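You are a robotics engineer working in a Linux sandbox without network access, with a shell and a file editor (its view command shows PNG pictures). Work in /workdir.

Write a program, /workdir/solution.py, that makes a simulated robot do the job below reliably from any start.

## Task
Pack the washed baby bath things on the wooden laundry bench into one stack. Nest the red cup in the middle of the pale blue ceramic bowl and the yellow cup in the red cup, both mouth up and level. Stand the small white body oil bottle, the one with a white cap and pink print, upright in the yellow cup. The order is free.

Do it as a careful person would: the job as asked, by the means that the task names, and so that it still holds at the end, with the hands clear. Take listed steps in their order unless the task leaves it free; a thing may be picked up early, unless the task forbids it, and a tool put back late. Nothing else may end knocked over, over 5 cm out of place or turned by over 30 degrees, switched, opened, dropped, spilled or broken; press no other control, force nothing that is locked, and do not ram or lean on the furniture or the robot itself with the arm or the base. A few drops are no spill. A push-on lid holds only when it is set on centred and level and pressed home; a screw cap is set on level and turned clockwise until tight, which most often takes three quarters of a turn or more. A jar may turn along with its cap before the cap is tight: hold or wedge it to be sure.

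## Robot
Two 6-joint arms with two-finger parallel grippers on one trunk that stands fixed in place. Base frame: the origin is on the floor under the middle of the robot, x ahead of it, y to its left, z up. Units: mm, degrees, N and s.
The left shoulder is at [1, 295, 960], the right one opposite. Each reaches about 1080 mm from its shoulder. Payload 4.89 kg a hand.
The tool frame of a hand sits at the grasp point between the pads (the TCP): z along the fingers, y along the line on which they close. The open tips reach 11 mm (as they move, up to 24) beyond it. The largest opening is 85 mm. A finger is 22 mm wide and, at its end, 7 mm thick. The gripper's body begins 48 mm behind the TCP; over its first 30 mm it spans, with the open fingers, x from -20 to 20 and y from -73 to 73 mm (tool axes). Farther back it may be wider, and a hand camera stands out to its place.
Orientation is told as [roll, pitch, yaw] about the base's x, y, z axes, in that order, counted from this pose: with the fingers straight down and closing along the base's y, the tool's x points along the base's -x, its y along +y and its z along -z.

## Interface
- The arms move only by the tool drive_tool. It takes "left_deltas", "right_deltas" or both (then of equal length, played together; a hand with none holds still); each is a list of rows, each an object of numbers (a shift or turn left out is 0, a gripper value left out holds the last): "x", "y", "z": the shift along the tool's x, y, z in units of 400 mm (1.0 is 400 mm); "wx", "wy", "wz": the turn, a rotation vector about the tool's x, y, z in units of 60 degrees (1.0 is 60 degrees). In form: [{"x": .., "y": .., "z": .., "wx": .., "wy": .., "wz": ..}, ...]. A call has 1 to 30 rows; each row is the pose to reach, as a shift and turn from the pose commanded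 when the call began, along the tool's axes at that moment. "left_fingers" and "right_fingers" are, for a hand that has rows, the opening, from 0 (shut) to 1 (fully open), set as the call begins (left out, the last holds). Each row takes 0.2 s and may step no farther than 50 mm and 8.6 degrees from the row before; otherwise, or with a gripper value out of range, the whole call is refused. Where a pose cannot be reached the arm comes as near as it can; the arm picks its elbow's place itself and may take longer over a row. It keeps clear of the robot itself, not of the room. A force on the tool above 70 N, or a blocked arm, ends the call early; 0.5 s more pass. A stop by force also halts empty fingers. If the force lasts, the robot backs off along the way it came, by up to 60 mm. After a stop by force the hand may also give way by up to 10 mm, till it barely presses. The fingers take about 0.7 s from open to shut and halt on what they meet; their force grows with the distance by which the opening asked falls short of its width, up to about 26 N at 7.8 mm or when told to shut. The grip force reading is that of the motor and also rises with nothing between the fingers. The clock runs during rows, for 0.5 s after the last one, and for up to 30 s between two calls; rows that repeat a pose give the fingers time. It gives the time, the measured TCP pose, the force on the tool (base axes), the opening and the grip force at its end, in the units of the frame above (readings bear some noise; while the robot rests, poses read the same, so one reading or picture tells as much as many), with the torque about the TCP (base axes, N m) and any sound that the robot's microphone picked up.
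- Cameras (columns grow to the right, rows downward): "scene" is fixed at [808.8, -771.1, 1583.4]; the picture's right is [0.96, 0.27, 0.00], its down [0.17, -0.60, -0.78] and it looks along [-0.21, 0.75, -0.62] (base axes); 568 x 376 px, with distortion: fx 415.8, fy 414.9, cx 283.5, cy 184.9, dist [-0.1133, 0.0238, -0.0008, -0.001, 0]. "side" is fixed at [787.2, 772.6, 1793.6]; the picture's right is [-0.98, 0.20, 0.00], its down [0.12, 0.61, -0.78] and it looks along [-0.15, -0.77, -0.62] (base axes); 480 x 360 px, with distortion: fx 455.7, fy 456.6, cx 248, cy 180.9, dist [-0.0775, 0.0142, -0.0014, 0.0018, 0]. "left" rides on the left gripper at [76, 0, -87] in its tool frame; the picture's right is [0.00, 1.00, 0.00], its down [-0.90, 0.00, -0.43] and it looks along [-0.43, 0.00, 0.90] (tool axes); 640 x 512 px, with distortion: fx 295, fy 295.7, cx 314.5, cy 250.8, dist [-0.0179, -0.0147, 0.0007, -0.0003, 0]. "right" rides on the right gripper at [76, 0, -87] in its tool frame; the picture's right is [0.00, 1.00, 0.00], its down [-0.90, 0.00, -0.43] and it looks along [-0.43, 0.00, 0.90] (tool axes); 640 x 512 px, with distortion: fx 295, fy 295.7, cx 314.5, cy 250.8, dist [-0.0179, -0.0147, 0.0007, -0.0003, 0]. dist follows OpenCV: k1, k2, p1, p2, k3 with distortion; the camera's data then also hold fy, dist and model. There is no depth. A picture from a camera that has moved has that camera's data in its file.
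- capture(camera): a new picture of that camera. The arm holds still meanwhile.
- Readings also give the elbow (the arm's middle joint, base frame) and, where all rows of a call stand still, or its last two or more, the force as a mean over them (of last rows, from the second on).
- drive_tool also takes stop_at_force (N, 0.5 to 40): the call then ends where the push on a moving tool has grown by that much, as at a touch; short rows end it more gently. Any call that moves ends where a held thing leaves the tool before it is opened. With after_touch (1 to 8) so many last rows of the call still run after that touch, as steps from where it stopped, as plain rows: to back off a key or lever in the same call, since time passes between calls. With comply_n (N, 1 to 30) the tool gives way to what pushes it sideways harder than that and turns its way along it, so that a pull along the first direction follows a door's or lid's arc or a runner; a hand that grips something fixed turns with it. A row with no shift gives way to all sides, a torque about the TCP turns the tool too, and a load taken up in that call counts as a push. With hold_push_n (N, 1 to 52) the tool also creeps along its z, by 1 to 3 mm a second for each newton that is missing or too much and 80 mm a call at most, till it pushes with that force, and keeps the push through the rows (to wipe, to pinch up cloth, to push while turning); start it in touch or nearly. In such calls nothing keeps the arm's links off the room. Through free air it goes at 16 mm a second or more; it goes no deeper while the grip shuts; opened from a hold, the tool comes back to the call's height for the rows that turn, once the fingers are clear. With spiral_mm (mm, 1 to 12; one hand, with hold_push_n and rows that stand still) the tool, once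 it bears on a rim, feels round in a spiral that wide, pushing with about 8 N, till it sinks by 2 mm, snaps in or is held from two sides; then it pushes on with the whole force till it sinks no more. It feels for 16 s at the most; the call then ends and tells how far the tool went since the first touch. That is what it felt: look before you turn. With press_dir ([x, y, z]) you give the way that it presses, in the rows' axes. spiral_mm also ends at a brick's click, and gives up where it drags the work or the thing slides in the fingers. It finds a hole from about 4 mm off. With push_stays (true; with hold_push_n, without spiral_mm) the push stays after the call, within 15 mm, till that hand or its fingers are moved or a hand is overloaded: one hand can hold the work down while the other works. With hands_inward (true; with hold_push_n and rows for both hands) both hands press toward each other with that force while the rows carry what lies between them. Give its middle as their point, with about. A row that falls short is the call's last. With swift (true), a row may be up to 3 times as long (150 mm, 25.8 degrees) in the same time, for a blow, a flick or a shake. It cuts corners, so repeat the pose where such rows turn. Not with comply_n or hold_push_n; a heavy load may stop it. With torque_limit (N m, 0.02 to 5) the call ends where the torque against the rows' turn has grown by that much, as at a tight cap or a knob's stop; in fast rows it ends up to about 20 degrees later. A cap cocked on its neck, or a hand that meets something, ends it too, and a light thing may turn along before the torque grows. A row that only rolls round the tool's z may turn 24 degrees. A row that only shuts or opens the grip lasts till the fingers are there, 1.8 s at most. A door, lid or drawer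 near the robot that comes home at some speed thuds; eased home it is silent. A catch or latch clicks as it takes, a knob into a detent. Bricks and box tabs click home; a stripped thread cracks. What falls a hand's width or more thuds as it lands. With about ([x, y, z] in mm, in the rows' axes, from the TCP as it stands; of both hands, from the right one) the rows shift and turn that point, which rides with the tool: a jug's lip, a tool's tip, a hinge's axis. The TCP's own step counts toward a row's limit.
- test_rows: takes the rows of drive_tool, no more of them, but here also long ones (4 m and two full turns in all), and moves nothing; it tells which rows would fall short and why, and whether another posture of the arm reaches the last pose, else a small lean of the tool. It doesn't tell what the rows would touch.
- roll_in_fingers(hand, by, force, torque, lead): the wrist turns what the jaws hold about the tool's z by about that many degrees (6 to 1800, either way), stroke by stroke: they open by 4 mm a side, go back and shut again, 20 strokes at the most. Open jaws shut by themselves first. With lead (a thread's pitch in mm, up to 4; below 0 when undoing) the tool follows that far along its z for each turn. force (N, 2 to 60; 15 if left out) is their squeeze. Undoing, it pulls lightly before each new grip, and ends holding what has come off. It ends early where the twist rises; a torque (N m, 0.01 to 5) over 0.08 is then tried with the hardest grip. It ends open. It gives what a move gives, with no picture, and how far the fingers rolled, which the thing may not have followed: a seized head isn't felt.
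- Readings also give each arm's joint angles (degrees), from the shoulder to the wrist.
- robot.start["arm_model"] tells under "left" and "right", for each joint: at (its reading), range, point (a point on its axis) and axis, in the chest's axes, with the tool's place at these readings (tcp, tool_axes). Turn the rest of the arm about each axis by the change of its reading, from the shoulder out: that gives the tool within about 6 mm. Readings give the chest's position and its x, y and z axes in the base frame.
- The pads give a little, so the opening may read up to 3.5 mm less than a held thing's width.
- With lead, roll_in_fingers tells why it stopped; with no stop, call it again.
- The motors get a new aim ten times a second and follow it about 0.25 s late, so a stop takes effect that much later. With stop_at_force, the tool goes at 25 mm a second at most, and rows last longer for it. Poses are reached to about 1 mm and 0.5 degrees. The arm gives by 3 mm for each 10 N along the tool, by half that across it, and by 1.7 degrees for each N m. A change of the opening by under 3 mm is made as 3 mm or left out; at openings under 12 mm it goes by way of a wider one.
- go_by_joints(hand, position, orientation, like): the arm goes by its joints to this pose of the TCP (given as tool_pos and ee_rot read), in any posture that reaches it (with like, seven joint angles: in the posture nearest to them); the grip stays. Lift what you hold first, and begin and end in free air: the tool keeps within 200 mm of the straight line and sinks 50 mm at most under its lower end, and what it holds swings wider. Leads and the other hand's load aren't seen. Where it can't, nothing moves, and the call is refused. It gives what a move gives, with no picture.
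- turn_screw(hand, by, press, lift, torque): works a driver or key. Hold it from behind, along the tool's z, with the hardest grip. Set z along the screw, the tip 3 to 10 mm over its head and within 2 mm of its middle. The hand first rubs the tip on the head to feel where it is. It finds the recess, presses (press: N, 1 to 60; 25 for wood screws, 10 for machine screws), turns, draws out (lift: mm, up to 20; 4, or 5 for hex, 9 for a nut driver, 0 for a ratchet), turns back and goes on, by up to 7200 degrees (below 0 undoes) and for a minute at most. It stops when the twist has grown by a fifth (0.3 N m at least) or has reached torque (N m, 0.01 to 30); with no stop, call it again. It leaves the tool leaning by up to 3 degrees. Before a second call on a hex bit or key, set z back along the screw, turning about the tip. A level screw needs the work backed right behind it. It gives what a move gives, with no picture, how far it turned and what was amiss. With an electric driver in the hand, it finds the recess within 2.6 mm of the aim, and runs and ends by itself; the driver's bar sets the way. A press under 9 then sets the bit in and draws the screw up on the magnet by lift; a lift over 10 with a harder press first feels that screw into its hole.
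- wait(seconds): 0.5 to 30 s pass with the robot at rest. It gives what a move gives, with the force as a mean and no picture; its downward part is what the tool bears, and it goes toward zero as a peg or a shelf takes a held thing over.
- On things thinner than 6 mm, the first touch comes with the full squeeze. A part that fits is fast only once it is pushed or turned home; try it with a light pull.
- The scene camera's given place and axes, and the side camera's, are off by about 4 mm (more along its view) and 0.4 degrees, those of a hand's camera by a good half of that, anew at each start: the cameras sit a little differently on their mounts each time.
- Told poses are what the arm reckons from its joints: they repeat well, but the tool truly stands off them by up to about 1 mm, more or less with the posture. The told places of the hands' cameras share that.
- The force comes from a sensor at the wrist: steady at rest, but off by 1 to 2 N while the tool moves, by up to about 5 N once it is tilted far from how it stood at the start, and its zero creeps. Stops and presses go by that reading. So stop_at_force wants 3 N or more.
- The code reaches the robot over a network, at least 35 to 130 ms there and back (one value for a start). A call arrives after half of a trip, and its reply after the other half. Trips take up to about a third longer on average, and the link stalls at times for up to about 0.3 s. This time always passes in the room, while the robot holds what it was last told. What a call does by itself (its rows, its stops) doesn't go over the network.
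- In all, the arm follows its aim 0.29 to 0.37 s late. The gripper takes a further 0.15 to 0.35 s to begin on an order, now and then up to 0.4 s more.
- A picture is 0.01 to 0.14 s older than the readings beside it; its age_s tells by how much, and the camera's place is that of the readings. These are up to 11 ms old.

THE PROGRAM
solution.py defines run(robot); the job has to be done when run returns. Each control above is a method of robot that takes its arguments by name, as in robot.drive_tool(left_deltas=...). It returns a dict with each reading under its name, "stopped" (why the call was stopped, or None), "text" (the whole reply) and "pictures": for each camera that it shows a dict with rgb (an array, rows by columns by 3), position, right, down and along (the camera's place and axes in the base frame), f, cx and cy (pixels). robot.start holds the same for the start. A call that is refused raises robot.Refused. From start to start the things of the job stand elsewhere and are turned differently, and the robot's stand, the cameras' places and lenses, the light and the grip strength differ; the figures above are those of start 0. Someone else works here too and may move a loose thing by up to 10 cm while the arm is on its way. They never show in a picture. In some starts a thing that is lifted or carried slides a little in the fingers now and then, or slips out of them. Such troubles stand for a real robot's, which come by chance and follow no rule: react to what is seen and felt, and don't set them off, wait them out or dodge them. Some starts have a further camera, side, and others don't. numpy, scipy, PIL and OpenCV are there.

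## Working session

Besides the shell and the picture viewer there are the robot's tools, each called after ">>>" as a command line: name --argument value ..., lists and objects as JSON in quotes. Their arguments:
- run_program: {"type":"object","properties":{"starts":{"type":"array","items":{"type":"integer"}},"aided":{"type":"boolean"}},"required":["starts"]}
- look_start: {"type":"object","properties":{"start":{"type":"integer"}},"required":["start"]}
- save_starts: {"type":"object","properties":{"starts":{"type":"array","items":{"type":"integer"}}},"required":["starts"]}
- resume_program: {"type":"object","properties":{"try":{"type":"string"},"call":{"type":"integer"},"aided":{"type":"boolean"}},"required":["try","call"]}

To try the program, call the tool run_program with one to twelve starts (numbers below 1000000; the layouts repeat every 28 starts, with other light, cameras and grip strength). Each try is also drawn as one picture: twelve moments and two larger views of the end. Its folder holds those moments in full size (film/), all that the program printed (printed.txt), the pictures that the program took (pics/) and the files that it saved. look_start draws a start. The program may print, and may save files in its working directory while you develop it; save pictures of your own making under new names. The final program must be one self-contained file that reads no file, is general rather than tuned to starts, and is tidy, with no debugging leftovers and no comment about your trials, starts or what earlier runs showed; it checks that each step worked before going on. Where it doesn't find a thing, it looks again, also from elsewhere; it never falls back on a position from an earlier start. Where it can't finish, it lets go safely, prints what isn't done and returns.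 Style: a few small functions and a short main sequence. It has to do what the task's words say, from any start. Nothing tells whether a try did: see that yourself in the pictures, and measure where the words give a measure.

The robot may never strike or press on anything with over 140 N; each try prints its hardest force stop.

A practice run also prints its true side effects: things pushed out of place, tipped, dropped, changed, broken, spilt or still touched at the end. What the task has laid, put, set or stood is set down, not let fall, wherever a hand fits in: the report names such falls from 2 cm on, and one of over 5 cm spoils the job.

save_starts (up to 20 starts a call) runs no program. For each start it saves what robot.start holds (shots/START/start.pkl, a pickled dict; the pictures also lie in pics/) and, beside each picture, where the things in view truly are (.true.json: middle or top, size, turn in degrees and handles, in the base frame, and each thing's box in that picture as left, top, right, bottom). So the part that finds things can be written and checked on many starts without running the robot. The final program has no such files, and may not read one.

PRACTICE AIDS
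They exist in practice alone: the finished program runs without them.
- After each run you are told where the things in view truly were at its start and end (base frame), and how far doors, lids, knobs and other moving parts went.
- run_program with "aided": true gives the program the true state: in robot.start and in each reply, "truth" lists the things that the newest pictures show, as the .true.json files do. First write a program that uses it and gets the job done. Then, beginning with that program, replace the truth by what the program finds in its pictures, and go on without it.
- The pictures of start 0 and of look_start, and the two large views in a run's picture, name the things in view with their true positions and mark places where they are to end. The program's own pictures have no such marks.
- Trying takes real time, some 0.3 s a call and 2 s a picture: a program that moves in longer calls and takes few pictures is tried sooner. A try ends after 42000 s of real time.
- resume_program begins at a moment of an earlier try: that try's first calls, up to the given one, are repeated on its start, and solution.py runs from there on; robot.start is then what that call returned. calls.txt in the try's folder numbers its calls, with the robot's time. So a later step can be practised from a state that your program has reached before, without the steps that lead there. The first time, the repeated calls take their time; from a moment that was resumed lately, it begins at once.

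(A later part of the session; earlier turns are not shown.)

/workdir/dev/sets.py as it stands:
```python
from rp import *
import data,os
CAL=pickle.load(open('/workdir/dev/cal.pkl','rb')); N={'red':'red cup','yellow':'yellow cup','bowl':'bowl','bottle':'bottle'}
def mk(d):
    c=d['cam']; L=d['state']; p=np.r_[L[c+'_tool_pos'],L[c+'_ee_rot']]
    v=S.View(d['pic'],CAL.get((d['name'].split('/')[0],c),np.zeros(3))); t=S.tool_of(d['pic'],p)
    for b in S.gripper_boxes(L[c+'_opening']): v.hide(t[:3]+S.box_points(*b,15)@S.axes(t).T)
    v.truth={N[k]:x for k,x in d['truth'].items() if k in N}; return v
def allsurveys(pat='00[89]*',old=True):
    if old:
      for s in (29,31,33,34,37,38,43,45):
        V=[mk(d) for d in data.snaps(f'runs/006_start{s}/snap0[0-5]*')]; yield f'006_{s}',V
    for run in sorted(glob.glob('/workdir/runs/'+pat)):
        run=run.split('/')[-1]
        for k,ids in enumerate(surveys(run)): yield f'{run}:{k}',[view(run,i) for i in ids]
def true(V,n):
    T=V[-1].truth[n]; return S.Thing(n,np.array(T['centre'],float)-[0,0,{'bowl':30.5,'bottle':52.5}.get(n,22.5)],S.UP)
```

```bash
cd /workdir; cat dev/main.py
```

```text
"""Nest the red cup in the bowl and the yellow cup in the red one, then stand the bottle in it.

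Lengths are in mm and angles in degrees. A pose is [x, y, z, roll, pitch, yaw] in the base frame.
"""
from dataclasses import dataclass, replace
from functools import lru_cache
from itertools import product

import cv2
import numpy as np
from scipy import ndimage
from scipy.spatial.transform import Rotation

BOWL, RED, YELLOW, BOTTLE = STACK = ("bowl", "red cup", "yellow cup", "bottle")
SIDE = {"left": 1, "right": -1}
UP = np.array([0.0, 0.0, 1.0])
BENCH = 900.0
AREA = np.array([[500.0, -660.0], [1180.0, 580.0]])
CELL = 5.0
FLOOR_THICKNESS = 4.0
DETOUR = 40.0
ATTEMPTS = 12
CAMERA_IN_TOOL = np.array([76.0, 0.0, -87.0])

# Bodies of revolution: convex parts, each a list of (height, radius).
SHAPES = {
    BOWL: [[(0, 27), (15, 42), (30, 53), (45, 58), (61, 60)]],
    RED: [[(0, 30), (45, 37)]],
    YELLOW: [[(0, 26), (45, 32)]],
    BOTTLE: [[(0, 15), (3, 16), (64, 16), (72, 15.2), (80, 12.3), (87, 8)], [(89, 9), (110, 9)]],
}


@dataclass(frozen=True)
class Grip:
    height: float    # place on the thing's axis that comes between the pads
    depth: float     # how far the finger tips reach beyond that place
    approach: float  # opening on the way in
    release: float   # opening on the way out
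    lift: float      # rise that takes the fingers clear of the thing
    pitches: tuple   # leans of the hand about its closing line
    rolls: tuple     # leans of the hand along its closing line
    nesting: float   # largest pitch with which the hand fits into the stack


GRIPS = {
    RED: Grip(45, 12, 85, 77.5, 45, (0, 10, 20, 35, 45, 60), (0, 9, -9), 20),
    YELLOW: Grip(45, 12, 80, 68, 45, (0, 10, 20, 35, 45, 60), (0,), 20),
    BOTTLE: Grip(68, 16, 62, 52, 80, (0, 15, 25, 35, 45, 55, 65, 80), (0,), 65),
}

# Freedoms of a fit, as rows of (shift, turn); a unit of turn moves a point 40 mm away by 1 mm.
SLIDE, SWIVEL, FREE = np.eye(6)[:2], np.eye(6)[[0, 1, 5]], np.eye(6)


class Setback(Exception):
    """A step did not work; the bench has to be looked at afresh."""


# ---------------------------------------------------------------- geometry

def unit(v):
    return v / np.maximum(np.linalg.norm(v, axis=-1, keepdims=True), 1e-9)


def axes(pose):
    return Rotation.from_euler("xyz", pose[3:], degrees=True).as_matrix() * [-1, 1, -1]


def turn_of(tool_axes):
    return Rotation.from_matrix(tool_axes * [-1, 1, -1]).as_euler("xyz", degrees=True)


def raised(pose, rise):
    return pose + np.r_[rise * UP, 0, 0, 0]


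def path(way, step):
    """Poses along the way points, from the second on, no more than step and 7 degrees apart."""
    poses = []
    for start, end in zip(way, way[1:]):
        count = max(np.linalg.norm((end - start)[:3]) / step, np.abs(end - start)[3:].sum() / 7)
        poses += list(np.linspace(start, end, int(count) + 2)[1:])
    return poses


@dataclass(frozen=True, eq=False)
class Thing:
    name: str
    foot: np.ndarray
    axis: np.ndarray
    score: float = 0.0

    @property
    def height(self):
        return SHAPES[self.name][-1][-1][0]

    @property
    def radius(self):
        return max(r for _, r in SHAPES[self.name][0])

    @property
    def middle(self):
        return self.foot + self.axis * self.height / 2

    @property
    def tilt(self):
        return np.degrees(np.arccos(np.clip(self.axis[2], -1, 1)))

    @property
    def frame(self):
        heading = np.degrees(np.arctan2(self.axis[1], self.axis[0]))
        return Rotation.from_euler("yz", [self.tilt, heading], degrees=True).as_matrix()

    def rings(self, profile=None, count=48):
        turn = np.linspace(0, 2 * np.pi, count, endpoint=False)
        circle = np.c_[np.cos(turn), np.sin(turn), 0 * turn]
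        local = [r * circle + h * UP for h, r in profile or sum(SHAPES[self.name], [])]
        return self.foot + np.vstack(local) @ self.frame.T

    def gap(self, points, hollow=False, wider=0.0):
        """Signed distance of points from the thing's enclosing cylinder, less its cavity if hollow."""
        along = (points - self.foot) @ self.axis
        across = np.linalg.norm(points - self.foot - along[:, None] * self.axis, axis=1)
        gap = np.maximum(across - self.radius - wider, np.abs(along - self.height / 2) - self.height / 2)
        if hollow:
            gap = np.maximum(gap, np.interp(along, *zip(*SHAPES[self.name][0])) - 3 - across)
        return gap

    def nudged(self, step):
        axis = Rotation.from_rotvec(step[3:] / 40).apply(self.axis)
        return replace(self, foot=self.middle + step[:3] - axis * self.height / 2, axis=axis)

    def in_tool(self, pose):
        return replace(self, foot=(self.foot - pose[:3]) @ axes(pose), axis=self.axis @ axes(pose))

    def in_base(self, pose):
        return replace(self, foot=pose[:3] + axes(pose) @ self.foot, axis=axes(pose) @ self.axis)


def apart(a, b):
    return np.linalg.norm((a.middle - b.middle)[:2])


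# ---------------------------------------------------------------- the shape of hand and arm

def tip_length(opening):
    return np.sqrt(56.8**2 - (37.1 - (85 - opening) / 2) ** 2) - 32


def gripper_boxes(opening):
    tip, half = tip_length(opening), opening / 2
    finger = [((-11, half, tip - 37), (11, half + 8, tip)),
              ((-7, half, tip - 33), (7, half + 15, tip - 16)),
              ((-14, half, tip - 58), (14, half + 24, tip - 33)),
              ((-20, 25, -78), (20, 63 + opening / 8.5, -45))]
    mirrored = [((a[0], -b[1], a[2]), (b[0], -a[1], b[2])) for a, b in finger]
    return finger + mirrored + [((-30, -40, -85), (30, 40, -64))]


def box_points(low, high, spacing):
    ticks = [np.linspace(a, b, 2 + int((b - a) / spacing)) for a, b in zip(low, high)]
    points = np.stack(np.meshgrid(*ticks), -1).reshape(-1, 3)
    return points[((points == low) | (points == high)).any(1)]


@lru_cache(None)
def hand_points(opening):
    wrist, camera, back = ((-40, -40, -240), (40, 40, -85)), ((40, -22, -122), (104, 22, -78)), ((-55, -18, -120), (-33, 18, -80))
    return np.vstack([box_points(*box, 10) for box in gripper_boxes(opening)]
                     + [box_points(*box, 20) for box in (wrist, camera, back)])


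def shoulder(hand):
    return np.array([60.0, 420.0 * SIDE[hand], 960.0])


def posture(hand, pose):
    """The arm's stretch, the twist of its last joint, and the places of its wrist housings."""
    x, y, z = axes(pose).T
    wrist = pose[:3] - 242 * z - shoulder(hand)
    plane = np.arctan2(wrist[1], wrist[0]) + SIDE[hand] * np.arcsin(134 / max(np.hypot(*wrist[:2]), 135))
    normal = np.array([-np.sin(plane), np.cos(plane), 0])
    inner = wrist - 100 * unit(np.cross(z, normal))
    forearm = inner + 134 * SIDE[hand] * normal
    twist = abs(np.degrees(np.arctan2(normal @ x, normal @ y))) if abs(normal @ z) < 0.88 else 180
    return np.linalg.norm(forearm), twist, shoulder(hand) + [wrist, inner, forearm]


def reachable(hand, pose):
    stretch, twist, _ = posture(hand, pose)
    return stretch < 809 and twist < 135 and abs(pose[5]) < 170


def within_reach(hand, pose):
    inward = np.r_[unit((shoulder(hand) - pose[:3])[:2]), 0, 0, 0, 0]
    return next((p for p in pose + np.arange(0, 400, 5)[:, None] * inward if posture(hand, p)[0] < 809), pose)


# ---------------------------------------------------------------- pictures

def ramp(x, low, high):
    return np.clip((x - low) / (high - low), 0, 1)


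def sample(image, pixels):
    return cv2.remap(image, pixels.astype(np.float32), None, cv2.INTER_LINEAR)


class View:
    """A picture with its camera, a mask of what is not hidden, and how like each thing its pixels are."""

    def __init__(self, picture, error=np.zeros(3)):
        self.axes = np.float32([picture["right"], picture["down"], picture["along"]])
        self.origin = np.float32(picture["position"] + error @ self.axes)
        self.focal = np.float32([picture["f"], picture.get("fy", picture["f"])])
        self.centre = np.float32([picture["cx"], picture["cy"]])
        self.dist = np.float32(picture.get("dist", [0] * 5))
        self.rgb = cv2.GaussianBlur(picture["rgb"].astype(np.float32), (0, 0), 0.8)
        self.free = np.ones(self.rgb.shape[:2], np.float32)
        r, g, b = cv2.split(self.rgb + 1)
        self.likeness = {
            BOWL: ramp(b / r, 0.7, 0.88) * ramp(b, 40, 90),
            RED: ramp((r - g) / (r + 12), 0.36, 0.6),
            YELLOW: ramp((g - b) / (g + 12), 0.45, 0.65) * ramp(g / r, 0.58, 0.7),
            BOTTLE: ramp(b / r, 0.52, 0.9) * ramp(b, 25, 85),
        }

    def project(self, points):
        seen = np.float32(points - self.origin) @ self.axes.T
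        depth = np.maximum(seen[..., 2], 1)
        x, y = seen[..., 0] / depth, seen[..., 1] / depth
        k1, k2, p1, p2, k3 = self.dist
        r = np.minimum(x * x + y * y, 2.5)
        gain = 1 + r * (k1 + r * (k2 + r * k3))
        bent = np.stack([x * gain + 2 * p1 * x * y + p2 * (r + 2 * x * x),
                         y * gain + 2 * p2 * x * y + p1 * (r + 2 * y * y)], -1)
        return np.clip(bent * self.focal + self.centre, -5000, 5000)

    def rays(self):
        pixels = np.dstack(np.indices(self.free.shape)[::-1]).astype(np.float32)
        matrix = np.vstack([np.c_[np.diag(self.focal), self.centre], UP])
        ideal = cv2.undistortPoints(pixels.reshape(-1, 1, 2), matrix, self.dist).reshape(pixels.shape)
        return np.dstack([ideal, np.ones_like(self.free)]) @ self.axes

    def scale(self, point):
        return self.focal[0] / max((point - self.origin) @ self.axes[2], 30)

    def contrast(self, pixels, step):
        ahead, behind = sample(self.rgb, pixels + step), sample(self.rgb, pixels - step)
        return np.linalg.norm(ahead - behind, axis=2) / (np.linalg.norm(ahead + behind, axis=2) / 2 + 60)

    def hide(self, points):
        cv2.fillConvexPoly(self.free, cv2.convexHull(self.project(points).astype(np.int32)), 0)


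def tool_of(picture, pose):
    return np.r_[picture["position"] - axes(pose) @ CAMERA_IN_TOOL, pose[3:]]


def mount_error(picture, pose, opening):
    """How far a hand camera sits off its told place, from the bare metal strips on the finger tips."""
    low, high, back = opening / 2 + 2.1, opening / 2 + 7.5, tip_length(opening) - 37
    marks = [((10.7, s * y, z), (0, s * way, 0))
             for s in (1, -1) for y, way in ((low, 1), (high, -1)) for z in back + np.arange(2, 22, 3)]
    marks += [((10.7, s * y, back), UP) for s in (1, -1) for y in np.linspace(low + 1, high - 1, 4)]
    spots, inward = np.array(marks).transpose(1, 0, 2) @ axes(pose).T
    view, error = View(picture), np.zeros(3)
    grey = view.rgb.mean(2)
    for pitch in (1.0, 0.2):
        trials = error + pitch * (np.indices((17, 17, 17)).reshape(3, -1).T - 8)
        places = tool_of(picture, pose)[:3] + spots - (trials @ view.axes)[:, None]
        gap = inward * (0.3 + pitch / 2)
        contrast = (sample(grey, view.project(places + gap)) - sample(grey, view.project(places - gap))).mean(1)
        error = trials[contrast.argmax()]
    return error if contrast.max() > 25 else np.zeros(3)


# ---------------------------------------------------------------- finding things by their outlines

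def outline(view, thing, nested):
    """Points on the thing's outline and their outward directions in the picture.

    Of the bowl and of a nested cup only the rim is taken, of the nested bottle what stands above it."""
    parts = SHAPES[thing.name]
    if thing.name == BOWL or (nested and thing.name != BOTTLE):
        parts = [parts[0][-1:]]
    clouds = [thing.rings(part) for part in parts]
    hulls = [cloud[cv2.convexHull(view.project(cloud), returnPoints=False)[:, 0]] for cloud in clouds]
    shadows = [view.project(hull) for hull in hulls]
    points, normals = [], []
    for i, (hull, shadow) in enumerate(zip(hulls, shadows)):
        run = np.r_[0, np.cumsum(np.linalg.norm(shadow - np.roll(shadow, -1, 0), axis=1))]
        stops = np.linspace(0, run[-1], 30 if i else 72, endpoint=False)
        spots = np.stack([np.interp(stops, run, np.r_[c, c[0]]) for c in hull.T], -1)
        pixels = view.project(spots)
        tangent = unit(np.roll(pixels, -1, 0) - np.roll(pixels, 1, 0))
        keep = (spots - thing.foot) @ thing.axis > (44 if nested else -1)
        for other in shadows[:i] + shadows[i + 1:]:
            keep &= [cv2.pointPolygonTest(other, p, True) < -2 for p in pixels.tolist()]
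        points.append(spots[keep])
        normals.append(np.c_[tangent[:, 1], -tangent[:, 0]][keep])
    return np.vstack(points), np.vstack(normals)


def edges(view, thing, nested, reach):
    """For each visible outline point and each offset across it, how surely the thing's edge runs there, and how sharply."""
    points, normals = outline(view, thing, nested)
    offsets = np.arange(-int(reach) - 3, int(reach) + 4.0)
    pixels = view.project(points)[:, None] + offsets[:, None] * normals[:, None]
    like, free = sample(view.likeness[thing.name], pixels), sample(view.free, pixels)
    across, along = (view.contrast(pixels[:, 3:-3], way[:, None]) for way in (normals, normals[:, ::-1] * [-1, 1]))
    # The bottle's white is a poor guide, and none at all in the shade of the hand.
    trust = 1.0 if thing.name != BOTTLE else 0.5 * (view.scale(thing.middle) < 1.1)
    colour = 1 - trust * (1 - np.sqrt(np.maximum(like[:, :-6], like[:, 1:-5])))
    sure = across**2 / (across**2 + 10 * along**2 + 0.015**2) * colour * free[:, :-6] * free[:, 6:]
    sharp = sure * across / (across + 0.1) * (1 - 0.6 * trust * like[:, 6:] ** 2)
    seen = (free[:, np.abs(offsets) == 3] > 0.99).all(1)
    return points[seen], normals[seen], offsets[3:-3], sure[seen], sharp[seen]


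def scored(thing, views, nested=False):
    """The thing with a score from 0 to 1 for how well the weaker three quarters of its outline show."""
    slack = 1.0 if len(views) == 1 else 2.5
    found = np.concatenate([edges(view, thing, nested, 1 + slack * view.scale(thing.middle))[3].max(1) for view in views])
    found = np.sort(found)[:len(found) * 3 // 4]
    return replace(thing, score=found.sum() / max(len(found), 25))


def fit(thing, views, freedom=SLIDE, nested=False, reach=8.0):
    """Draw the thing's outline onto the edges in the views, from coarse to fine."""
    for spread in np.geomspace(reach, 0.7, 12):
        stiffness, pull = 0.3 * np.eye(len(freedom)), np.zeros(len(freedom))
        for view in views:
            sigma = max(spread * view.scale(thing.middle), 1.5)
            points, normals, offsets, _, sharp = edges(view, thing, nested, 2.5 * sigma)
            belief = sharp**3 * np.exp(-0.5 * (offsets / sigma) ** 2)
            target = belief @ offsets / (belief.sum(1) + 1e-9)
            weight = belief.max(1) / (belief.max(1) + 0.02)
            motion = freedom[:, None, :3] + np.cross(freedom[:, None, 3:] / 40, points - thing.middle)
            slope = ((view.project(points + motion) - view.project(points)) * normals).sum(2)
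< truncated lines 343-530 >
def grasp_pose(thing, load, turn):
    """The pose with this turn at which the thing sits in the hand as the load does."""
    pose, height = np.r_[0, 0, 0, turn], GRIPS[thing.name].height
    return np.r_[thing.foot + height * thing.axis - axes(pose) @ (load.foot + height * load.axis), turn]


def upright_pose(load, foot, yaw):
    """The pose with this yaw at which the load stands upright on the given place."""
    x, y, z = load.axis
    turn = np.r_[np.degrees([np.arctan2(y, -z), np.arcsin(np.clip(x, -1, 1))]), yaw]
    return np.r_[foot - axes(np.r_[0, 0, 0, turn]) @ load.foot, turn]


def loads(name):
    """The ways to hold the thing: pitch, roll, and the thing in the tool's frame."""
    grip, radius = GRIPS[name], Thing(name, UP, UP).radius
    for pitch, roll in product(sorted({s * p for p in grip.pitches for s in (1, -1)}), grip.rolls):
        if not roll or abs(pitch) <= grip.nesting:
            axis = UP @ axes(np.r_[0, 0, 0, roll, pitch, 0])
            pinch = (tip_length(2 * radius) - grip.depth - 0.4 * abs(roll)) * UP
            yield pitch, roll, Thing(name, pinch - grip.height * axis, axis)


def seat(world, name):
    return world.things[STACK[STACK.index(name) - 1]].foot + FLOOR_THICKNESS * UP


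def hover_rise(foot):
    return BENCH + 90 - foot[2]


def setting_yaw(world, hand, load, spot):
    """The cost and the yaw of the best way to set the load down on a spot, or in the stack for None."""
    foot = seat(world, load.name) if spot is None else spot
    stack = world.stacked if spot is None else []
    options = dict(ignore=[load.name] + (stack if load.name != BOTTLE else []), hollow=stack)
    ways = [(np.inf, 0)]
    for yaw in range(-165, 166, 15):
        pose = upright_pose(load, foot, yaw)
        above = raised(pose, hover_rise(foot))
        if reachable(hand, pose) and reachable(hand, above):
            room = world.room(hand, pose, GRIPS[load.name].release, **options)
            ways.append((cramped(room) + strain(hand, above), yaw))
    return min(ways)


def picking_pose(world, hand, thing, load, tried):
    """The cost and the pose of the best way to take the thing so that it is held as the load is."""
    grip, ways = GRIPS[thing.name], [(np.inf, None)]
    for yaw in range(-180, 180, 10):
        tool = thing.frame @ axes(upright_pose(load, UP, yaw))
        if tool[2, 2] > -0.4 or abs(tool[2, 1]) > 0.3:
            continue
        pose = grasp_pose(thing, load, turn_of(tool))
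        way = [raised(pose, rise) for rise in (0, 18, grip.lift)]
        if all(reachable(hand, p) for p in way):
            room = min(world.room(hand, p, grip.approach, ignore=[thing.name], hollow=world.stacked) for p in way)
            repeats = sum(old.hand == hand and np.abs(old.pose - pose).max() < 25 for old in tried)
            ways.append((cramped(room) + strain(hand, way[-1]) + 15 * repeats, pose))
    return min(ways, key=lambda way: way[0])


def plan_transfer(world, thing, tried):
    """The best way to bring the thing into the stack, or first onto a handier spot on the bench."""
    picks, plans = [], []
    for hand, (pitch, roll, load) in product(SIDE, loads(thing.name)):
        cost, pose = picking_pose(world, hand, thing, load, tried)
        if pose is not None:
            picks.append(Plan(cost + (pitch / 20) ** 2 + abs(roll) / 3, hand, load, pose, None))
            if abs(pitch) <= GRIPS[thing.name].nesting:
                plans.append(replace(picks[-1], cost=picks[-1].cost + setting_yaw(world, hand, load, None)[0]))
    spots = [spot for spot in world.free_spots(thing) if thing.tilt > 10 or np.linalg.norm(spot - thing.foot) > 80]
    for (i, spot), pick in product(enumerate(spots), sorted(picks, key=lambda plan: plan.cost)):
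        cost = pick.cost + DETOUR + i
        if all(cost < plan.cost for plan in plans):
            plans.append(replace(pick, cost=cost + setting_yaw(world, pick.hand, pick.load, spot)[0], spot=spot))
    if not any(np.isfinite(plan.cost) for plan in plans):
        raise Setback(f"there is no room to take the {thing.name}")
    return min(plans, key=lambda plan: plan.cost)


def route(world, hand, start, goal, opening, load):
    """Poses that lead to the goal, as low over the bench as leaves good room."""
    margin, options = (50, {}) if load is None else (25, dict(ignore=[load.name], wider=60))
    routes = []
    for level in np.arange(BENCH + (170 if load is None else 90), BENCH + 340, 20):
        way = [start] + [raised(p, max(level - p[2], 0)) for p in (start, goal)] + [goal]
        poses = [within_reach(hand, pose) for pose in path(way, 28)]
        lack = np.array([max(margin - world.room(hand, p, opening, load, **options), 0) for p in poses])
        routes.append(((lack**2).sum() + 2 * level, poses))
    return min(routes, key=lambda route: route[0])[1]


# ---------------------------------------------------------------- driving the robot

class Arms:
    """The robot's controls in terms of poses; which hand holds what load, and where it took it."""

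    def __init__(self, robot):
        self.robot, self.readings = robot, robot.start
        self.hand, self.load, self.origin = None, None, None
        self.errors = {hand: mount_error(self.picture(hand), self.pose(hand), self.opening(hand)) for hand in SIDE}

    def pose(self, hand):
        return np.r_[self.readings[hand + "_tool_pos"], self.readings[hand + "_ee_rot"]]

    def opening(self, hand):
        return self.readings[hand + "_opening"]

    def picture(self, camera):
        return self.robot.capture(camera=camera)["pictures"][camera]

    def look(self, hand):
        picture = self.picture(hand)
        view, tool = View(picture, self.errors[hand]), tool_of(picture, self.pose(hand))
        for box in gripper_boxes(self.opening(hand)):
            view.hide(tool[:3] + box_points(*box, 15) @ axes(tool).T)
        return view

    def drive(self, hand, poses, **options):
        start = self.pose(hand)
        rows = []
        for pose in poses:
            shift = (pose - start)[:3] @ axes(start) / 400
            turn = Rotation.from_matrix(axes(start).T @ axes(pose)).as_rotvec(degrees=True) / 60
            rows.append(dict(zip(("x", "y", "z", "wx", "wy", "wz"), np.r_[shift, turn].tolist())))
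        self.readings = self.robot.drive_tool(**{hand + "_deltas": rows}, **options)
        if self.load is not None and self.opening(self.hand) < 2 * self.load.radius - 7.5:
            name, self.load = self.load.name, None
            raise Setback(f"the {name} slipped out of the fingers")

    def follow(self, hand, poses, **options):
        """Go through the poses; False if something stopped the hand or it fell short."""
        for first in range(0, len(poses), 28):
            rows = poses[first:first + 28]
            self.drive(hand, rows + rows[-1:], **options)
            miss = np.abs(self.pose(hand) - rows[-1])
            if self.readings["stopped"] or miss[:3].max() > 4 or miss[3:].max() > 3:
                return False
        return True

    def move(self, hand, *way, **options):
        poses = [within_reach(hand, pose) for pose in path([self.pose(hand), *way], 30)]
        if not self.follow(hand, poses, **options):
            raise Setback(f"the {hand} hand did not get where it was sent")

    def fingers(self, hand, opening):
        self.drive(hand, [self.pose(hand)] * 6, **{hand + "_fingers": opening / 85})

    def travel(self, world, hand, goal):
        self.move(hand, *route(world, hand, self.pose(hand), goal, round(min(self.opening(hand), 85)), self.load))

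    def park(self, hand):
        """Let go of anything, rise straight out of the things, and go back beside the robot."""
        if self.readings[hand + "_finger_force"] > 3:
            self.fingers(hand, min(self.opening(hand) + 10, 85))
        rest, pose = np.array([430, 480 * SIDE[hand], BENCH + 300, 0, 0, 0.0]), self.pose(hand)
        if np.abs(pose - rest).max() > 5:
            self.move(hand, raised(pose, max(BENCH + 260 - pose[2], 0)), rest)
        if self.opening(hand) < 84:
            self.fingers(hand, 85)


# ---------------------------------------------------------------- the steps of the job

def survey(arms, attempt):
    """Look over the bench with both hands, from other places at each attempt."""
    dx, dy, dz = [(0, 0, 0), (0, -60, -20), (-30, 70, 0), (50, 0, -70)][attempt % 4]
    sets = []
    for hand, y in (("left", 70), ("right", -200)):
        views = []
        for ahead, aside in ((-30, 70), (0, 0), (65, 30)):
            pose = np.array([675 + dx + ahead, y + dy + aside * SIDE[hand], BENCH + 360 + dz, 0, -15, 0.0])
            arms.move(hand, pose)
            views.append(arms.look(hand))
        arms.park(hand)
        sets.append(views)
    views = [view for first, _, last in sets for view in (first, last)]
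    stack = find_stack(find_bowl(views), views)
    things = stack + [find(name, views, stack[0]) for name in STACK[len(stack):]]
    (left, by_left), (right, by_right) = [(middle, surface(middle, [first, last])) for first, middle, last in sets]
    points = np.vstack([confirmed(by_left, right, by_right), confirmed(by_right, left, by_left)])
    return World(views, {thing.name: thing for thing in things if thing}, list(STACK[:len(stack)]), points)


def sight(world, thing, view):
    """The thing's place by a look from close by, which has to bear out where it was thought to be."""
    freedom = SLIDE if thing.tilt < 1 else SWIVEL
    seen = fit(thing, [view], freedom, reach=5)
    if seen.score < (0.53 if thing.name == BOTTLE else 0.35) or apart(seen, thing) > 14:
        raise Setback(f"the {thing.name} is not where it was")
    return fit(seen, [view] + world.views, freedom, reach=3) if thing.name == BOTTLE else seen


def pick(arms, world, thing, plan):
    hand, grip = plan.hand, GRIPS[thing.name]
    arms.fingers(hand, grip.approach)
    arms.travel(world, hand, raised(plan.pose, grip.lift))
    thing = sight(world, thing, arms.look(hand))
    pose = grasp_pose(thing, plan.load, plan.pose[3:])
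    arms.move(hand, raised(pose, grip.lift - 15), pose, stop_at_force=6)
    if apart(sight(world, thing, arms.look(hand)), thing) > 5:
        raise Setback(f"the {thing.name} is not between the fingers")
    arms.fingers(hand, 2 * thing.radius - 10)
    if not -6 < arms.opening(hand) - 2 * thing.radius < 3:
        raise Setback(f"the fingers did not close on the {thing.name}")
    arms.hand, arms.load, arms.origin = hand, plan.load, pose
    arms.move(hand, raised(pose, grip.lift))


def watch_load(arms, view):
    """Follow a slide of the load in the fingers, and mask the load in the view."""
    pose = arms.pose(arms.hand)
    x, y, z = axes(pose).T
    freedom = np.array([[*x, 0, 0, 0], [*z, 0, 0, 0], [0, 0, 0, *y]])
    still = scored(arms.load.in_base(pose), [view])
    slid = best([fit(replace(still, foot=still.foot + rise * UP), [view], freedom, reach=4) for rise in (7, 0, -7, -14)], 1)[0]
    if slid.score > max(1.25 * still.score, 0.3):
        arms.load = slid.in_tool(pose)
    view.hide(arms.load.in_base(pose).rings())


def watch_stack(world, view):
    """Bring the places of the bowl and of what is nested in it up to date."""
    bowl = fit(world.things[BOWL], [view], reach=5)
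    if bowl.score < 0.62:
        bowl = find_bowl([view], around(bowl, 130))
    stack = find_stack(bowl, [view], world.stacked)
    world.things.update({thing.name: thing for thing in stack})
    if len(stack) < len(world.stacked):
        raise Setback(f"the {STACK[len(stack)]} is not seated in the {stack[-1].name}")


def lower(arms, pose):
    """Lower the load gently towards the pose; how far above it the load came to bear, or None."""
    start = arms.pose(arms.hand)
    rows = path([start, raised(pose, start[2] - pose[2]), raised(pose, 20)], 10) + path([raised(pose, 20), raised(pose, -10)], 2)
    arms.follow(arms.hand, rows, stop_at_force=4)
    return arms.pose(arms.hand)[2] - pose[2] if arms.readings["stopped"] else None


def release(arms):
    grip, arms.load = GRIPS[arms.load.name], None
    arms.fingers(arms.hand, grip.release)
    arms.move(arms.hand, raised(arms.pose(arms.hand), 80))


def place(arms, world, spot):
    """Carry the load over the stack, or over a spot on the bench, aim by sight and set it down."""
    hand, name = arms.hand, arms.load.name
    foot, yaw = seat(world, name) if spot is None else spot, None
    for _ in range(6):
        if yaw is None:
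            cost, yaw = setting_yaw(world, hand, arms.load, spot)
            if not np.isfinite(cost):
                raise Setback(f"there is no room to set the {name} down")
        aim = upright_pose(arms.load, foot, yaw)
        arms.travel(world, hand, raised(aim, hover_rise(foot)))
        view = arms.look(hand)
        watch_load(arms, view)
        if spot is None:
            watch_stack(world, view)
            foot = seat(world, name)
        pose = upright_pose(arms.load, foot, yaw)
        shift = np.abs(pose - aim).max()
        if shift > 15:
            yaw = None
        elif shift < 4:
            gap = lower(arms, pose)
            if gap is not None and gap < 19:
                return release(arms)
            arms.move(hand, raised(pose, hover_rise(foot)))
    raise Setback(f"the {name} would not go into its place")


def stack_next(arms, world, tried):
    """Add the next thing to the stack; False if it only got as far as a handier spot."""
    name = STACK[len(world.stacked)]
    if name not in world.things:
        raise Setback(f"the {name} is not to be seen")
    plan = plan_transfer(world, world.things[name], tried)
    tried.append(plan)
    arms.park("left" if plan.hand == "right" else "right")
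    pick(arms, world, world.things[name], plan)
    place(arms, world, plan.spot)
    if plan.spot is None:
        world.stacked.append(name)
        watch_stack(world, arms.look(plan.hand))
    return plan.spot is None


def withdraw(arms, world):
    """Put whatever is still held back where it was taken, and take both hands away."""
    if arms.load is not None:
        arms.travel(world, arms.hand, raised(arms.origin, GRIPS[arms.load.name].lift))
        lower(arms, arms.origin)
        release(arms)
    for hand in SIDE:
        arms.park(hand)


def run(robot):
    arms, world, tried = Arms(robot), None, []
    for attempt in range(ATTEMPTS + 2):
        try:
            withdraw(arms, world)
            if attempt >= ATTEMPTS:
                break
            world = survey(arms, attempt)
            if len(world.stacked) == len(STACK):
                print("The stack is complete.")
                return
            while len(world.stacked) < len(STACK) and stack_next(arms, world, tried):
                pass
        except (Setback, robot.Refused) as trouble:
            print(f"Looking again: {trouble}.")
    print("Not done, or not seen to be in place:", ", ".join(STACK[len(world.stacked) if world else 1:] or STACK[-1:]))
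```

```bash
cd /workdir; cat dev/harness.py; cat dev/build.sh; cat dev/t16.py; ls; free -m
```

```text
# ======== dev harness
import pickle, time, traceback
_log = open('log.txt', 'w'); _T = {}; _prev = {}
def _p(*a): print(*a, file=_log, flush=True)
def _r(x, n=1): return np.round(np.asarray(x, float), n).tolist()
def _truth(L):
    for t in L.get('truth') or []:
        n = t['name']
        if n == 'stacking cup': n = RED if max(t['size']) > 70 else YELLOW
        n = {'rinse bowl': BOWL, 'travel bottle': BOTTLE}.get(n, n)
        if 'centre' in t and (n in STACK or n == 'travel bottle cap'): _T[n] = t
    for n in STACK:
        if n in _T:
            v = _T[n]['centre'] + [_T[n]['tilt']]
            if n in _prev and np.abs(np.subtract(v, _prev[n])).max() > 1: _p('          *', n, v)
            _prev[n] = v
def _d(t):
    if t is None: return None
    e = _r((t.middle - _T[t.name]['centre']) - (2.5 * t.axis if t.name == BOTTLE else 0)) if t.name in _T else ''
    return f'{t.name}@{_r(t.middle, 0)} tilt {t.tilt:.0f} sc {t.score:.2f} err {e}'
class _Proxy:
    def __init__(s, r): s.r = r; s.start = s.last = r.start; s.Refused = r.Refused; s.n = 0; s.k = 0; _truth(r.start)
    def __getattr__(s, name):
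        def call(**a):
            s.n += 1
            if s.n > 700: raise RuntimeError('budget')
            L = getattr(s.r, name)(**a)
            if name == 'capture':
                _truth(L); c = a['camera']; pic = dict(L['pictures'][c]); pic['rgb'] = cv2.imencode('.png', pic['rgb'])[1]
                pickle.dump(dict(pic=pic, state={k: v for k, v in s.last.items() if k not in ('pictures', 'truth')}, truth=dict(_T)), open(f'snap{s.k:02d}_{c}.pkl', 'wb')); _p(f'   {s.n} snap{s.k:02d}', c); s.k += 1
            else:
                s.last = L; h = 'left' if 'left_deltas' in a else 'right'
                _p(f'   {s.n} t{L["t"]:.0f}', h, L[h + '_tool_pos'], L[h + '_ee_rot'], 'Fz', L[h + '_force'][2], 'open', L[h + '_opening'], L[h + '_finger_force'], (L['stopped'] or '')[:110], [L[k] for k in L if 'sound' in k] or '')
                _truth(L)
            return L
        return call
def _wrap(name, show):
    f = globals()[name]
    def g(*a, **k):
        try: o = f(*a, **k)
        except Setback as e: _p('!!', name, e); raise
        _p(name, show(o, *a)); return o
    globals()[name] = g
_wrap('survey', lambda w, *a: (w.stacked, [_d(t) for t in w.things.values()]))
_wrap('plan_transfer', lambda p, w, t, *a: (t.name, p.hand, _r(p.cost), _r(p.pose, 0), p.spot, 'room', _r(w.room(p.hand, p.pose, GRIPS[t.name].approach, ignore=[t.name], hollow=w.stacked))))
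_wrap('sight', lambda t, *a: _d(t))
_wrap('watch_load', lambda o, arms, *a: _d(arms.load.in_base(arms.pose(arms.hand))))
_wrap('watch_stack', lambda o, w, *a: [_d(w.things[n]) for n in w.stacked])
_wrap('lower', lambda o, arms, pose: (o, _r(pose)))
_wrap('mount_error', lambda o, *a: _r(o))
_wrap('pick', lambda *a: '')
_wrap('place', lambda *a: '')
_run = run
def run(robot):
    t = time.time()
    try: _run(_Proxy(robot))
    except Exception: traceback.print_exc()
    import resource; _p('real', round(time.time() - t), 'MB', resource.getrusage(0).ru_maxrss // 1024)
cd /workdir/dev; cat main.py harness.py > ../solution.py
from sets import *
import time,resource,sys
for a in sys.argv[1:]:
    run,k=a.split(':'); V=[view(run,i) for i in surveys(run)[int(k)]]
    class A:
        def __init__(s): s.V=list(V)
        def move(s,*a): pass
        def park(s,*a): pass
        def look(s,h): return s.V.pop(0)
    t=time.time(); W=S.survey(A(),0); t1=time.time()
    print(a,W.stacked,[(n,np.round(x.middle).tolist(),round(x.tilt),round(float(x.score),2)) for n,x in W.things.items()],round(t1-t,1),resource.getrusage(0).ru_maxrss//1024)
    for n in S.STACK[len(W.stacked):]:
        t=time.time()
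        try: p=S.plan_transfer(W,W.things[n],[])
        except (S.Setback,KeyError) as e: print('  ',e); break
        print('  ',n,p.hand,round(p.cost,1),np.round(p.pose),p.spot,round(W.room(p.hand,p.pose,S.GRIPS[n].approach,ignore=[n],hollow=W.stacked),1),round(time.time()-t,1))
        W.things[n]=S.Thing(n,S.seat(W,n),S.UP); W.stacked.append(n)
dev
pics
runs
shots
solution.py
start0
               total        used        free      shared  buff/cache   available
Mem:            3984         311        3714          13         166        3673
Swap:              0           0           0
```

```bash
cd /workdir; sed -n 335,535p dev/main.py
```

```text
            sigma = max(spread * view.scale(thing.middle), 1.5)
            points, normals, offsets, _, sharp = edges(view, thing, nested, 2.5 * sigma)
            belief = sharp**3 * np.exp(-0.5 * (offsets / sigma) ** 2)
            target = belief @ offsets / (belief.sum(1) + 1e-9)
            weight = belief.max(1) / (belief.max(1) + 0.02)
            motion = freedom[:, None, :3] + np.cross(freedom[:, None, 3:] / 40, points - thing.middle)
            slope = ((view.project(points + motion) - view.project(points)) * normals).sum(2)
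            stiffness += (slope * weight) @ slope.T
            pull += (slope * weight) @ target
        thing = thing.nudged(np.linalg.solve(stiffness, pull) @ freedom)
    return scored(thing, views, nested)


def best(things, count):
    return sorted(things, key=lambda thing: -thing.score)[:count]


def posed(name, tilt=0, heading=0, rise=0):
    """The thing with its middle over the origin and its lowest point so far above the bench."""
    thing = Thing(name, np.zeros(3), Rotation.from_euler("yz", [tilt, heading], degrees=True).apply(UP))
    return replace(thing, foot=np.r_[-thing.middle[:2], BENCH + rise - thing.rings()[:, 2].min()])


def around(thing, reach):
    return thing.middle[:2] + [[-reach, -reach], [reach, reach]]


def candidates(model, views, count, area=AREA):
    """Shifts of the model over the bench at which all views show a patch of its colour."""
    grid = np.dstack(np.meshgrid(*[np.arange(a, b, 6.0) for a, b in area.T]))
    grid = np.dstack([grid, 0 * grid[..., 0]])
    h, r = model.height, model.radius
    if model.name == BOWL:
        core = model.rings([(h, 0.9 * r)], 9)
    else:
        core = model.rings([(0.15 * h, 0.6 * r), (0.6 * h, 0.6 * r), (0.9 * h, 0.3 * r)], 3)
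    total, weight = 3 * np.log(0.15), 3
    for view in views:
        like = view.likeness[model.name]
        size = int(5 * r * view.scale(np.r_[area.mean(0), BENCH])) + 1
        patch = like * (1 - 0.55 * cv2.blur(like, (size, size)))
        for point in core:
            pixels = view.project(grid + point)
            free = sample(view.free, pixels)
            total, weight = total + free * np.log(sample(patch, pixels) + 0.15), weight + free
    merit = np.exp(total / weight)
    peaks = (merit == ndimage.maximum_filter(merit, 7)) & (merit > 0.28)
    return best([replace(model, foot=model.foot + shift, score=m) for shift, m in zip(grid[peaks], merit[peaks])], count)


def search(models, views, freedom, handicap=0.0, area=AREA):
    """Fits that start from the likeliest places of the models; the handicap comes off their scores."""
    guesses = [guess for model in models for guess in candidates(model, views, max(20 // len(models), 2), area)]
    return [replace(thing, score=thing.score - handicap) for thing in (fit(g, views, freedom) for g in best(guesses, 24))]


def find(name, views, bowl):
    """The thing standing or lying on the bench, or askew in the bowl; None if it is not seen."""
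    (_, low), (height, high) = SHAPES[name][0][0], SHAPES[name][0][-1]
    on_side = 90 - np.degrees(max(high - low, 0) / height)
    found = search([posed(name)], views, SLIDE)
    found += search([posed(name, on_side, heading) for heading in range(0, 360, 30)], views, SWIVEL, 0.09)
    if not any(thing.score > 0.65 and apart(thing, bowl) > 70 for thing in found):
        askew = [posed(name, *how) for how in product((20, 50, 85), range(0, 360, 45), (6, 30, 55))]
        found += search(askew, views, FREE, 0.1, around(bowl, 70))
    return next((thing for thing in best(found, 1) if thing.score > 0.42), None)


def find_bowl(views, area=AREA):
    found = best(search([posed(BOWL)], views, SLIDE, area=area), 1)
    if not found or found[0].score < 0.58:
        raise Setback("the bowl is not to be seen")
    return found[0]


def find_stack(bowl, views, names=STACK):
    """The bowl and the things that sit level in the middle of it, from the bottom up."""
    stack = [bowl]
    for name in names[1:]:
        thing = fit(Thing(name, stack[-1].foot + FLOOR_THICKNESS * UP, UP), views, nested=True, reach=4)
        if thing.score < 0.12 or apart(thing, stack[-1]) > (14 if name == BOTTLE else 7):
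            break
        stack.append(thing)
    while len(stack) > 1 and (stack[-1].score < 0.5 or fit(stack[-1], views, FREE, nested=True, reach=2).tilt > 14):
        stack.pop()
    return stack


# ---------------------------------------------------------------- the room over the bench

def surface(view, others):
    """The place that each pixel shows, by matching with views from nearby; NaN where that is unsure."""
    def window(image):
        return cv2.blur(image, (7, 7))

    def texture(v):
        return np.log(v.rgb[..., 0] + 20) + np.log(v.rgb[..., 2] + 20)

    rays = view.rays()
    rays = rays / np.maximum(-rays[..., 2:], 0.2)
    own, textures = texture(view), [texture(other) for other in others]
    mean = window(own)
    spread = window(own * own) - mean * mean
    levels, matches = np.arange(BENCH - 18, BENCH + 270, 6, np.float32), []
    for level in levels:
        places, match = view.origin + rays * (view.origin[2] - level), 1
        for other, image in zip(others, textures):
            pixels = other.project(places)
            warped = sample(image, pixels)
            middle = window(warped)
            alike = 2 * (window(own * warped) - mean * middle) / (spread + window(warped * warped) - middle**2 + 6e-4)
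            match = np.minimum(match, alike * (window(sample(other.free, pixels)) > 0.99))
        matches.append(np.uint8(100 * np.clip(match, 0, 1)))
    index, top = np.argmax(matches, 0), np.max(matches, 0)
    rival = np.max([match * (np.abs(index - i) > 4) for i, match in enumerate(matches)], 0)
    sure = (top > 60) & (top > rival + 10) & (cv2.erode(view.free, np.ones((13, 13))) > 0)
    index = cv2.filterSpeckles(np.where(sure, index, -9).astype(np.int16), -9, 50, 1)[0]
    return view.origin + rays * np.where(index >= 0, view.origin[2] - levels[index], np.nan)[..., None]


def confirmed(places, view, seen):
    """The places, less those through which another view sees something lower."""
    points = places[np.isfinite(places[..., 2])]
    column, row = view.project(points).round().astype(int).T
    heights = np.pad(seen[..., 2], 1, constant_values=np.nan)
    lower = [heights[np.clip(row + 1 + i, 0, heights.shape[0] - 1), np.clip(column + 1 + j, 0, heights.shape[1] - 1)] < points[:, 2] - 25
             for i, j in product((-4, 0, 4), repeat=2)]
    return points[np.sum(lower, 0) < 5]


class World:
    """The things of the job, which of them are stacked, and the distance to everything else."""

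    def __init__(self, views, things, stacked, points):
        self.views, self.things, self.stacked = views, things, stacked
        for thing in things.values():
            points = points[(thing.gap(points) > 12) | (points[:, 2] < BENCH + 10)]
        bins = [np.arange(a, b + 1, CELL) for a, b in zip([*AREA[0], BENCH - CELL / 2], [*AREA[1], BENCH + 400])]
        counts = np.histogramdd(points, bins)[0]
        dense = (counts > 0) & (ndimage.uniform_filter(counts, 3) * 27 > 25)
        solid = np.logical_or.accumulate(dense[..., ::-1], 2)[..., ::-1]
        self.bare = solid[..., 0] & ~solid[..., 3]
        islands = ndimage.label(solid[..., 3], np.ones((3, 3)))[0]
        solid &= (solid[..., 3] & (np.bincount(islands.ravel())[islands] > 9))[..., None]
        self.field = CELL * (ndimage.distance_transform_edt(~solid) - ndimage.distance_transform_edt(solid) - 0.5 + solid)

    def gaps(self, points, ignore=(), hollow=(), wider=0.0):
        cells = (points - [*(AREA[0] + CELL / 2), BENCH]) / CELL
        gaps = np.minimum(ndimage.map_coordinates(self.field, cells.T, order=1, mode="nearest"), points[:, 2] - BENCH + 4)
        for name, thing in self.things.items():
            if name not in ignore:
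                gaps = np.minimum(gaps, thing.gap(points, name in hollow, wider))
        return gaps

    def room(self, hand, pose, opening, load=None, **options):
        """The least distance of hand, wrist and load from anything on the bench."""
        points = hand_points(opening) if load is None else np.vstack([hand_points(opening), load.rings(count=12)])
        points = np.vstack([posture(hand, pose)[2], pose[:3] + points @ axes(pose).T])
        gaps = self.gaps(points, **options)
        return min(gaps[:3].min() - 65, gaps[3:].min())

    def free_spots(self, thing):
        """Bare places on the bench to stand the thing on, well apart, the nearest first."""
        cells = np.argwhere(ndimage.minimum_filter(ndimage.uniform_filter(self.bare * 1.0, 7), 11) > 0.15)
        spots = np.c_[AREA[0] + CELL * (cells + 0.5), np.full(len(cells), BENCH)]
        spots = spots[self.gaps(spots + 90 * UP, [thing.name]) > 50]
        for point in replace(thing, foot=12 * UP, axis=UP).rings([(0, 0), (0, thing.radius + 5)], 8):
            spots = spots[self.gaps(spots + point, [thing.name]) > 12]
        chosen = []
        while len(spots) and len(chosen) < 10:
            chosen.append(spots[np.linalg.norm(spots - thing.middle, axis=1).argmin()])
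            spots = spots[np.linalg.norm(spots - chosen[-1], axis=1) > 70]
        return chosen


# ---------------------------------------------------------------- planning

@dataclass(frozen=True, eq=False)
class Plan:
    cost: float
    hand: str
    load: Thing        # the thing in the tool's frame, once it is held
    pose: np.ndarray   # of the hand at the pick
    spot: np.ndarray   # place on the bench for it, or None for the stack


def cramped(room):
    return max(18 - room, 0) ** 2 / 8 if room > -5 else np.inf


def strain(hand, pose):
    stretch, twist, _ = posture(hand, pose)
    return max(stretch - 720, 0) / 20 + max(stretch - 795, 0) / 2 + (twist / 60) ** 2


def grasp_pose(thing, load, turn):
    """The pose with this turn at which the thing sits in the hand as the load does."""
    pose, height = np.r_[0, 0, 0, turn], GRIPS[thing.name].height
    return np.r_[thing.foot + height * thing.axis - axes(pose) @ (load.foot + height * load.axis), turn]
```

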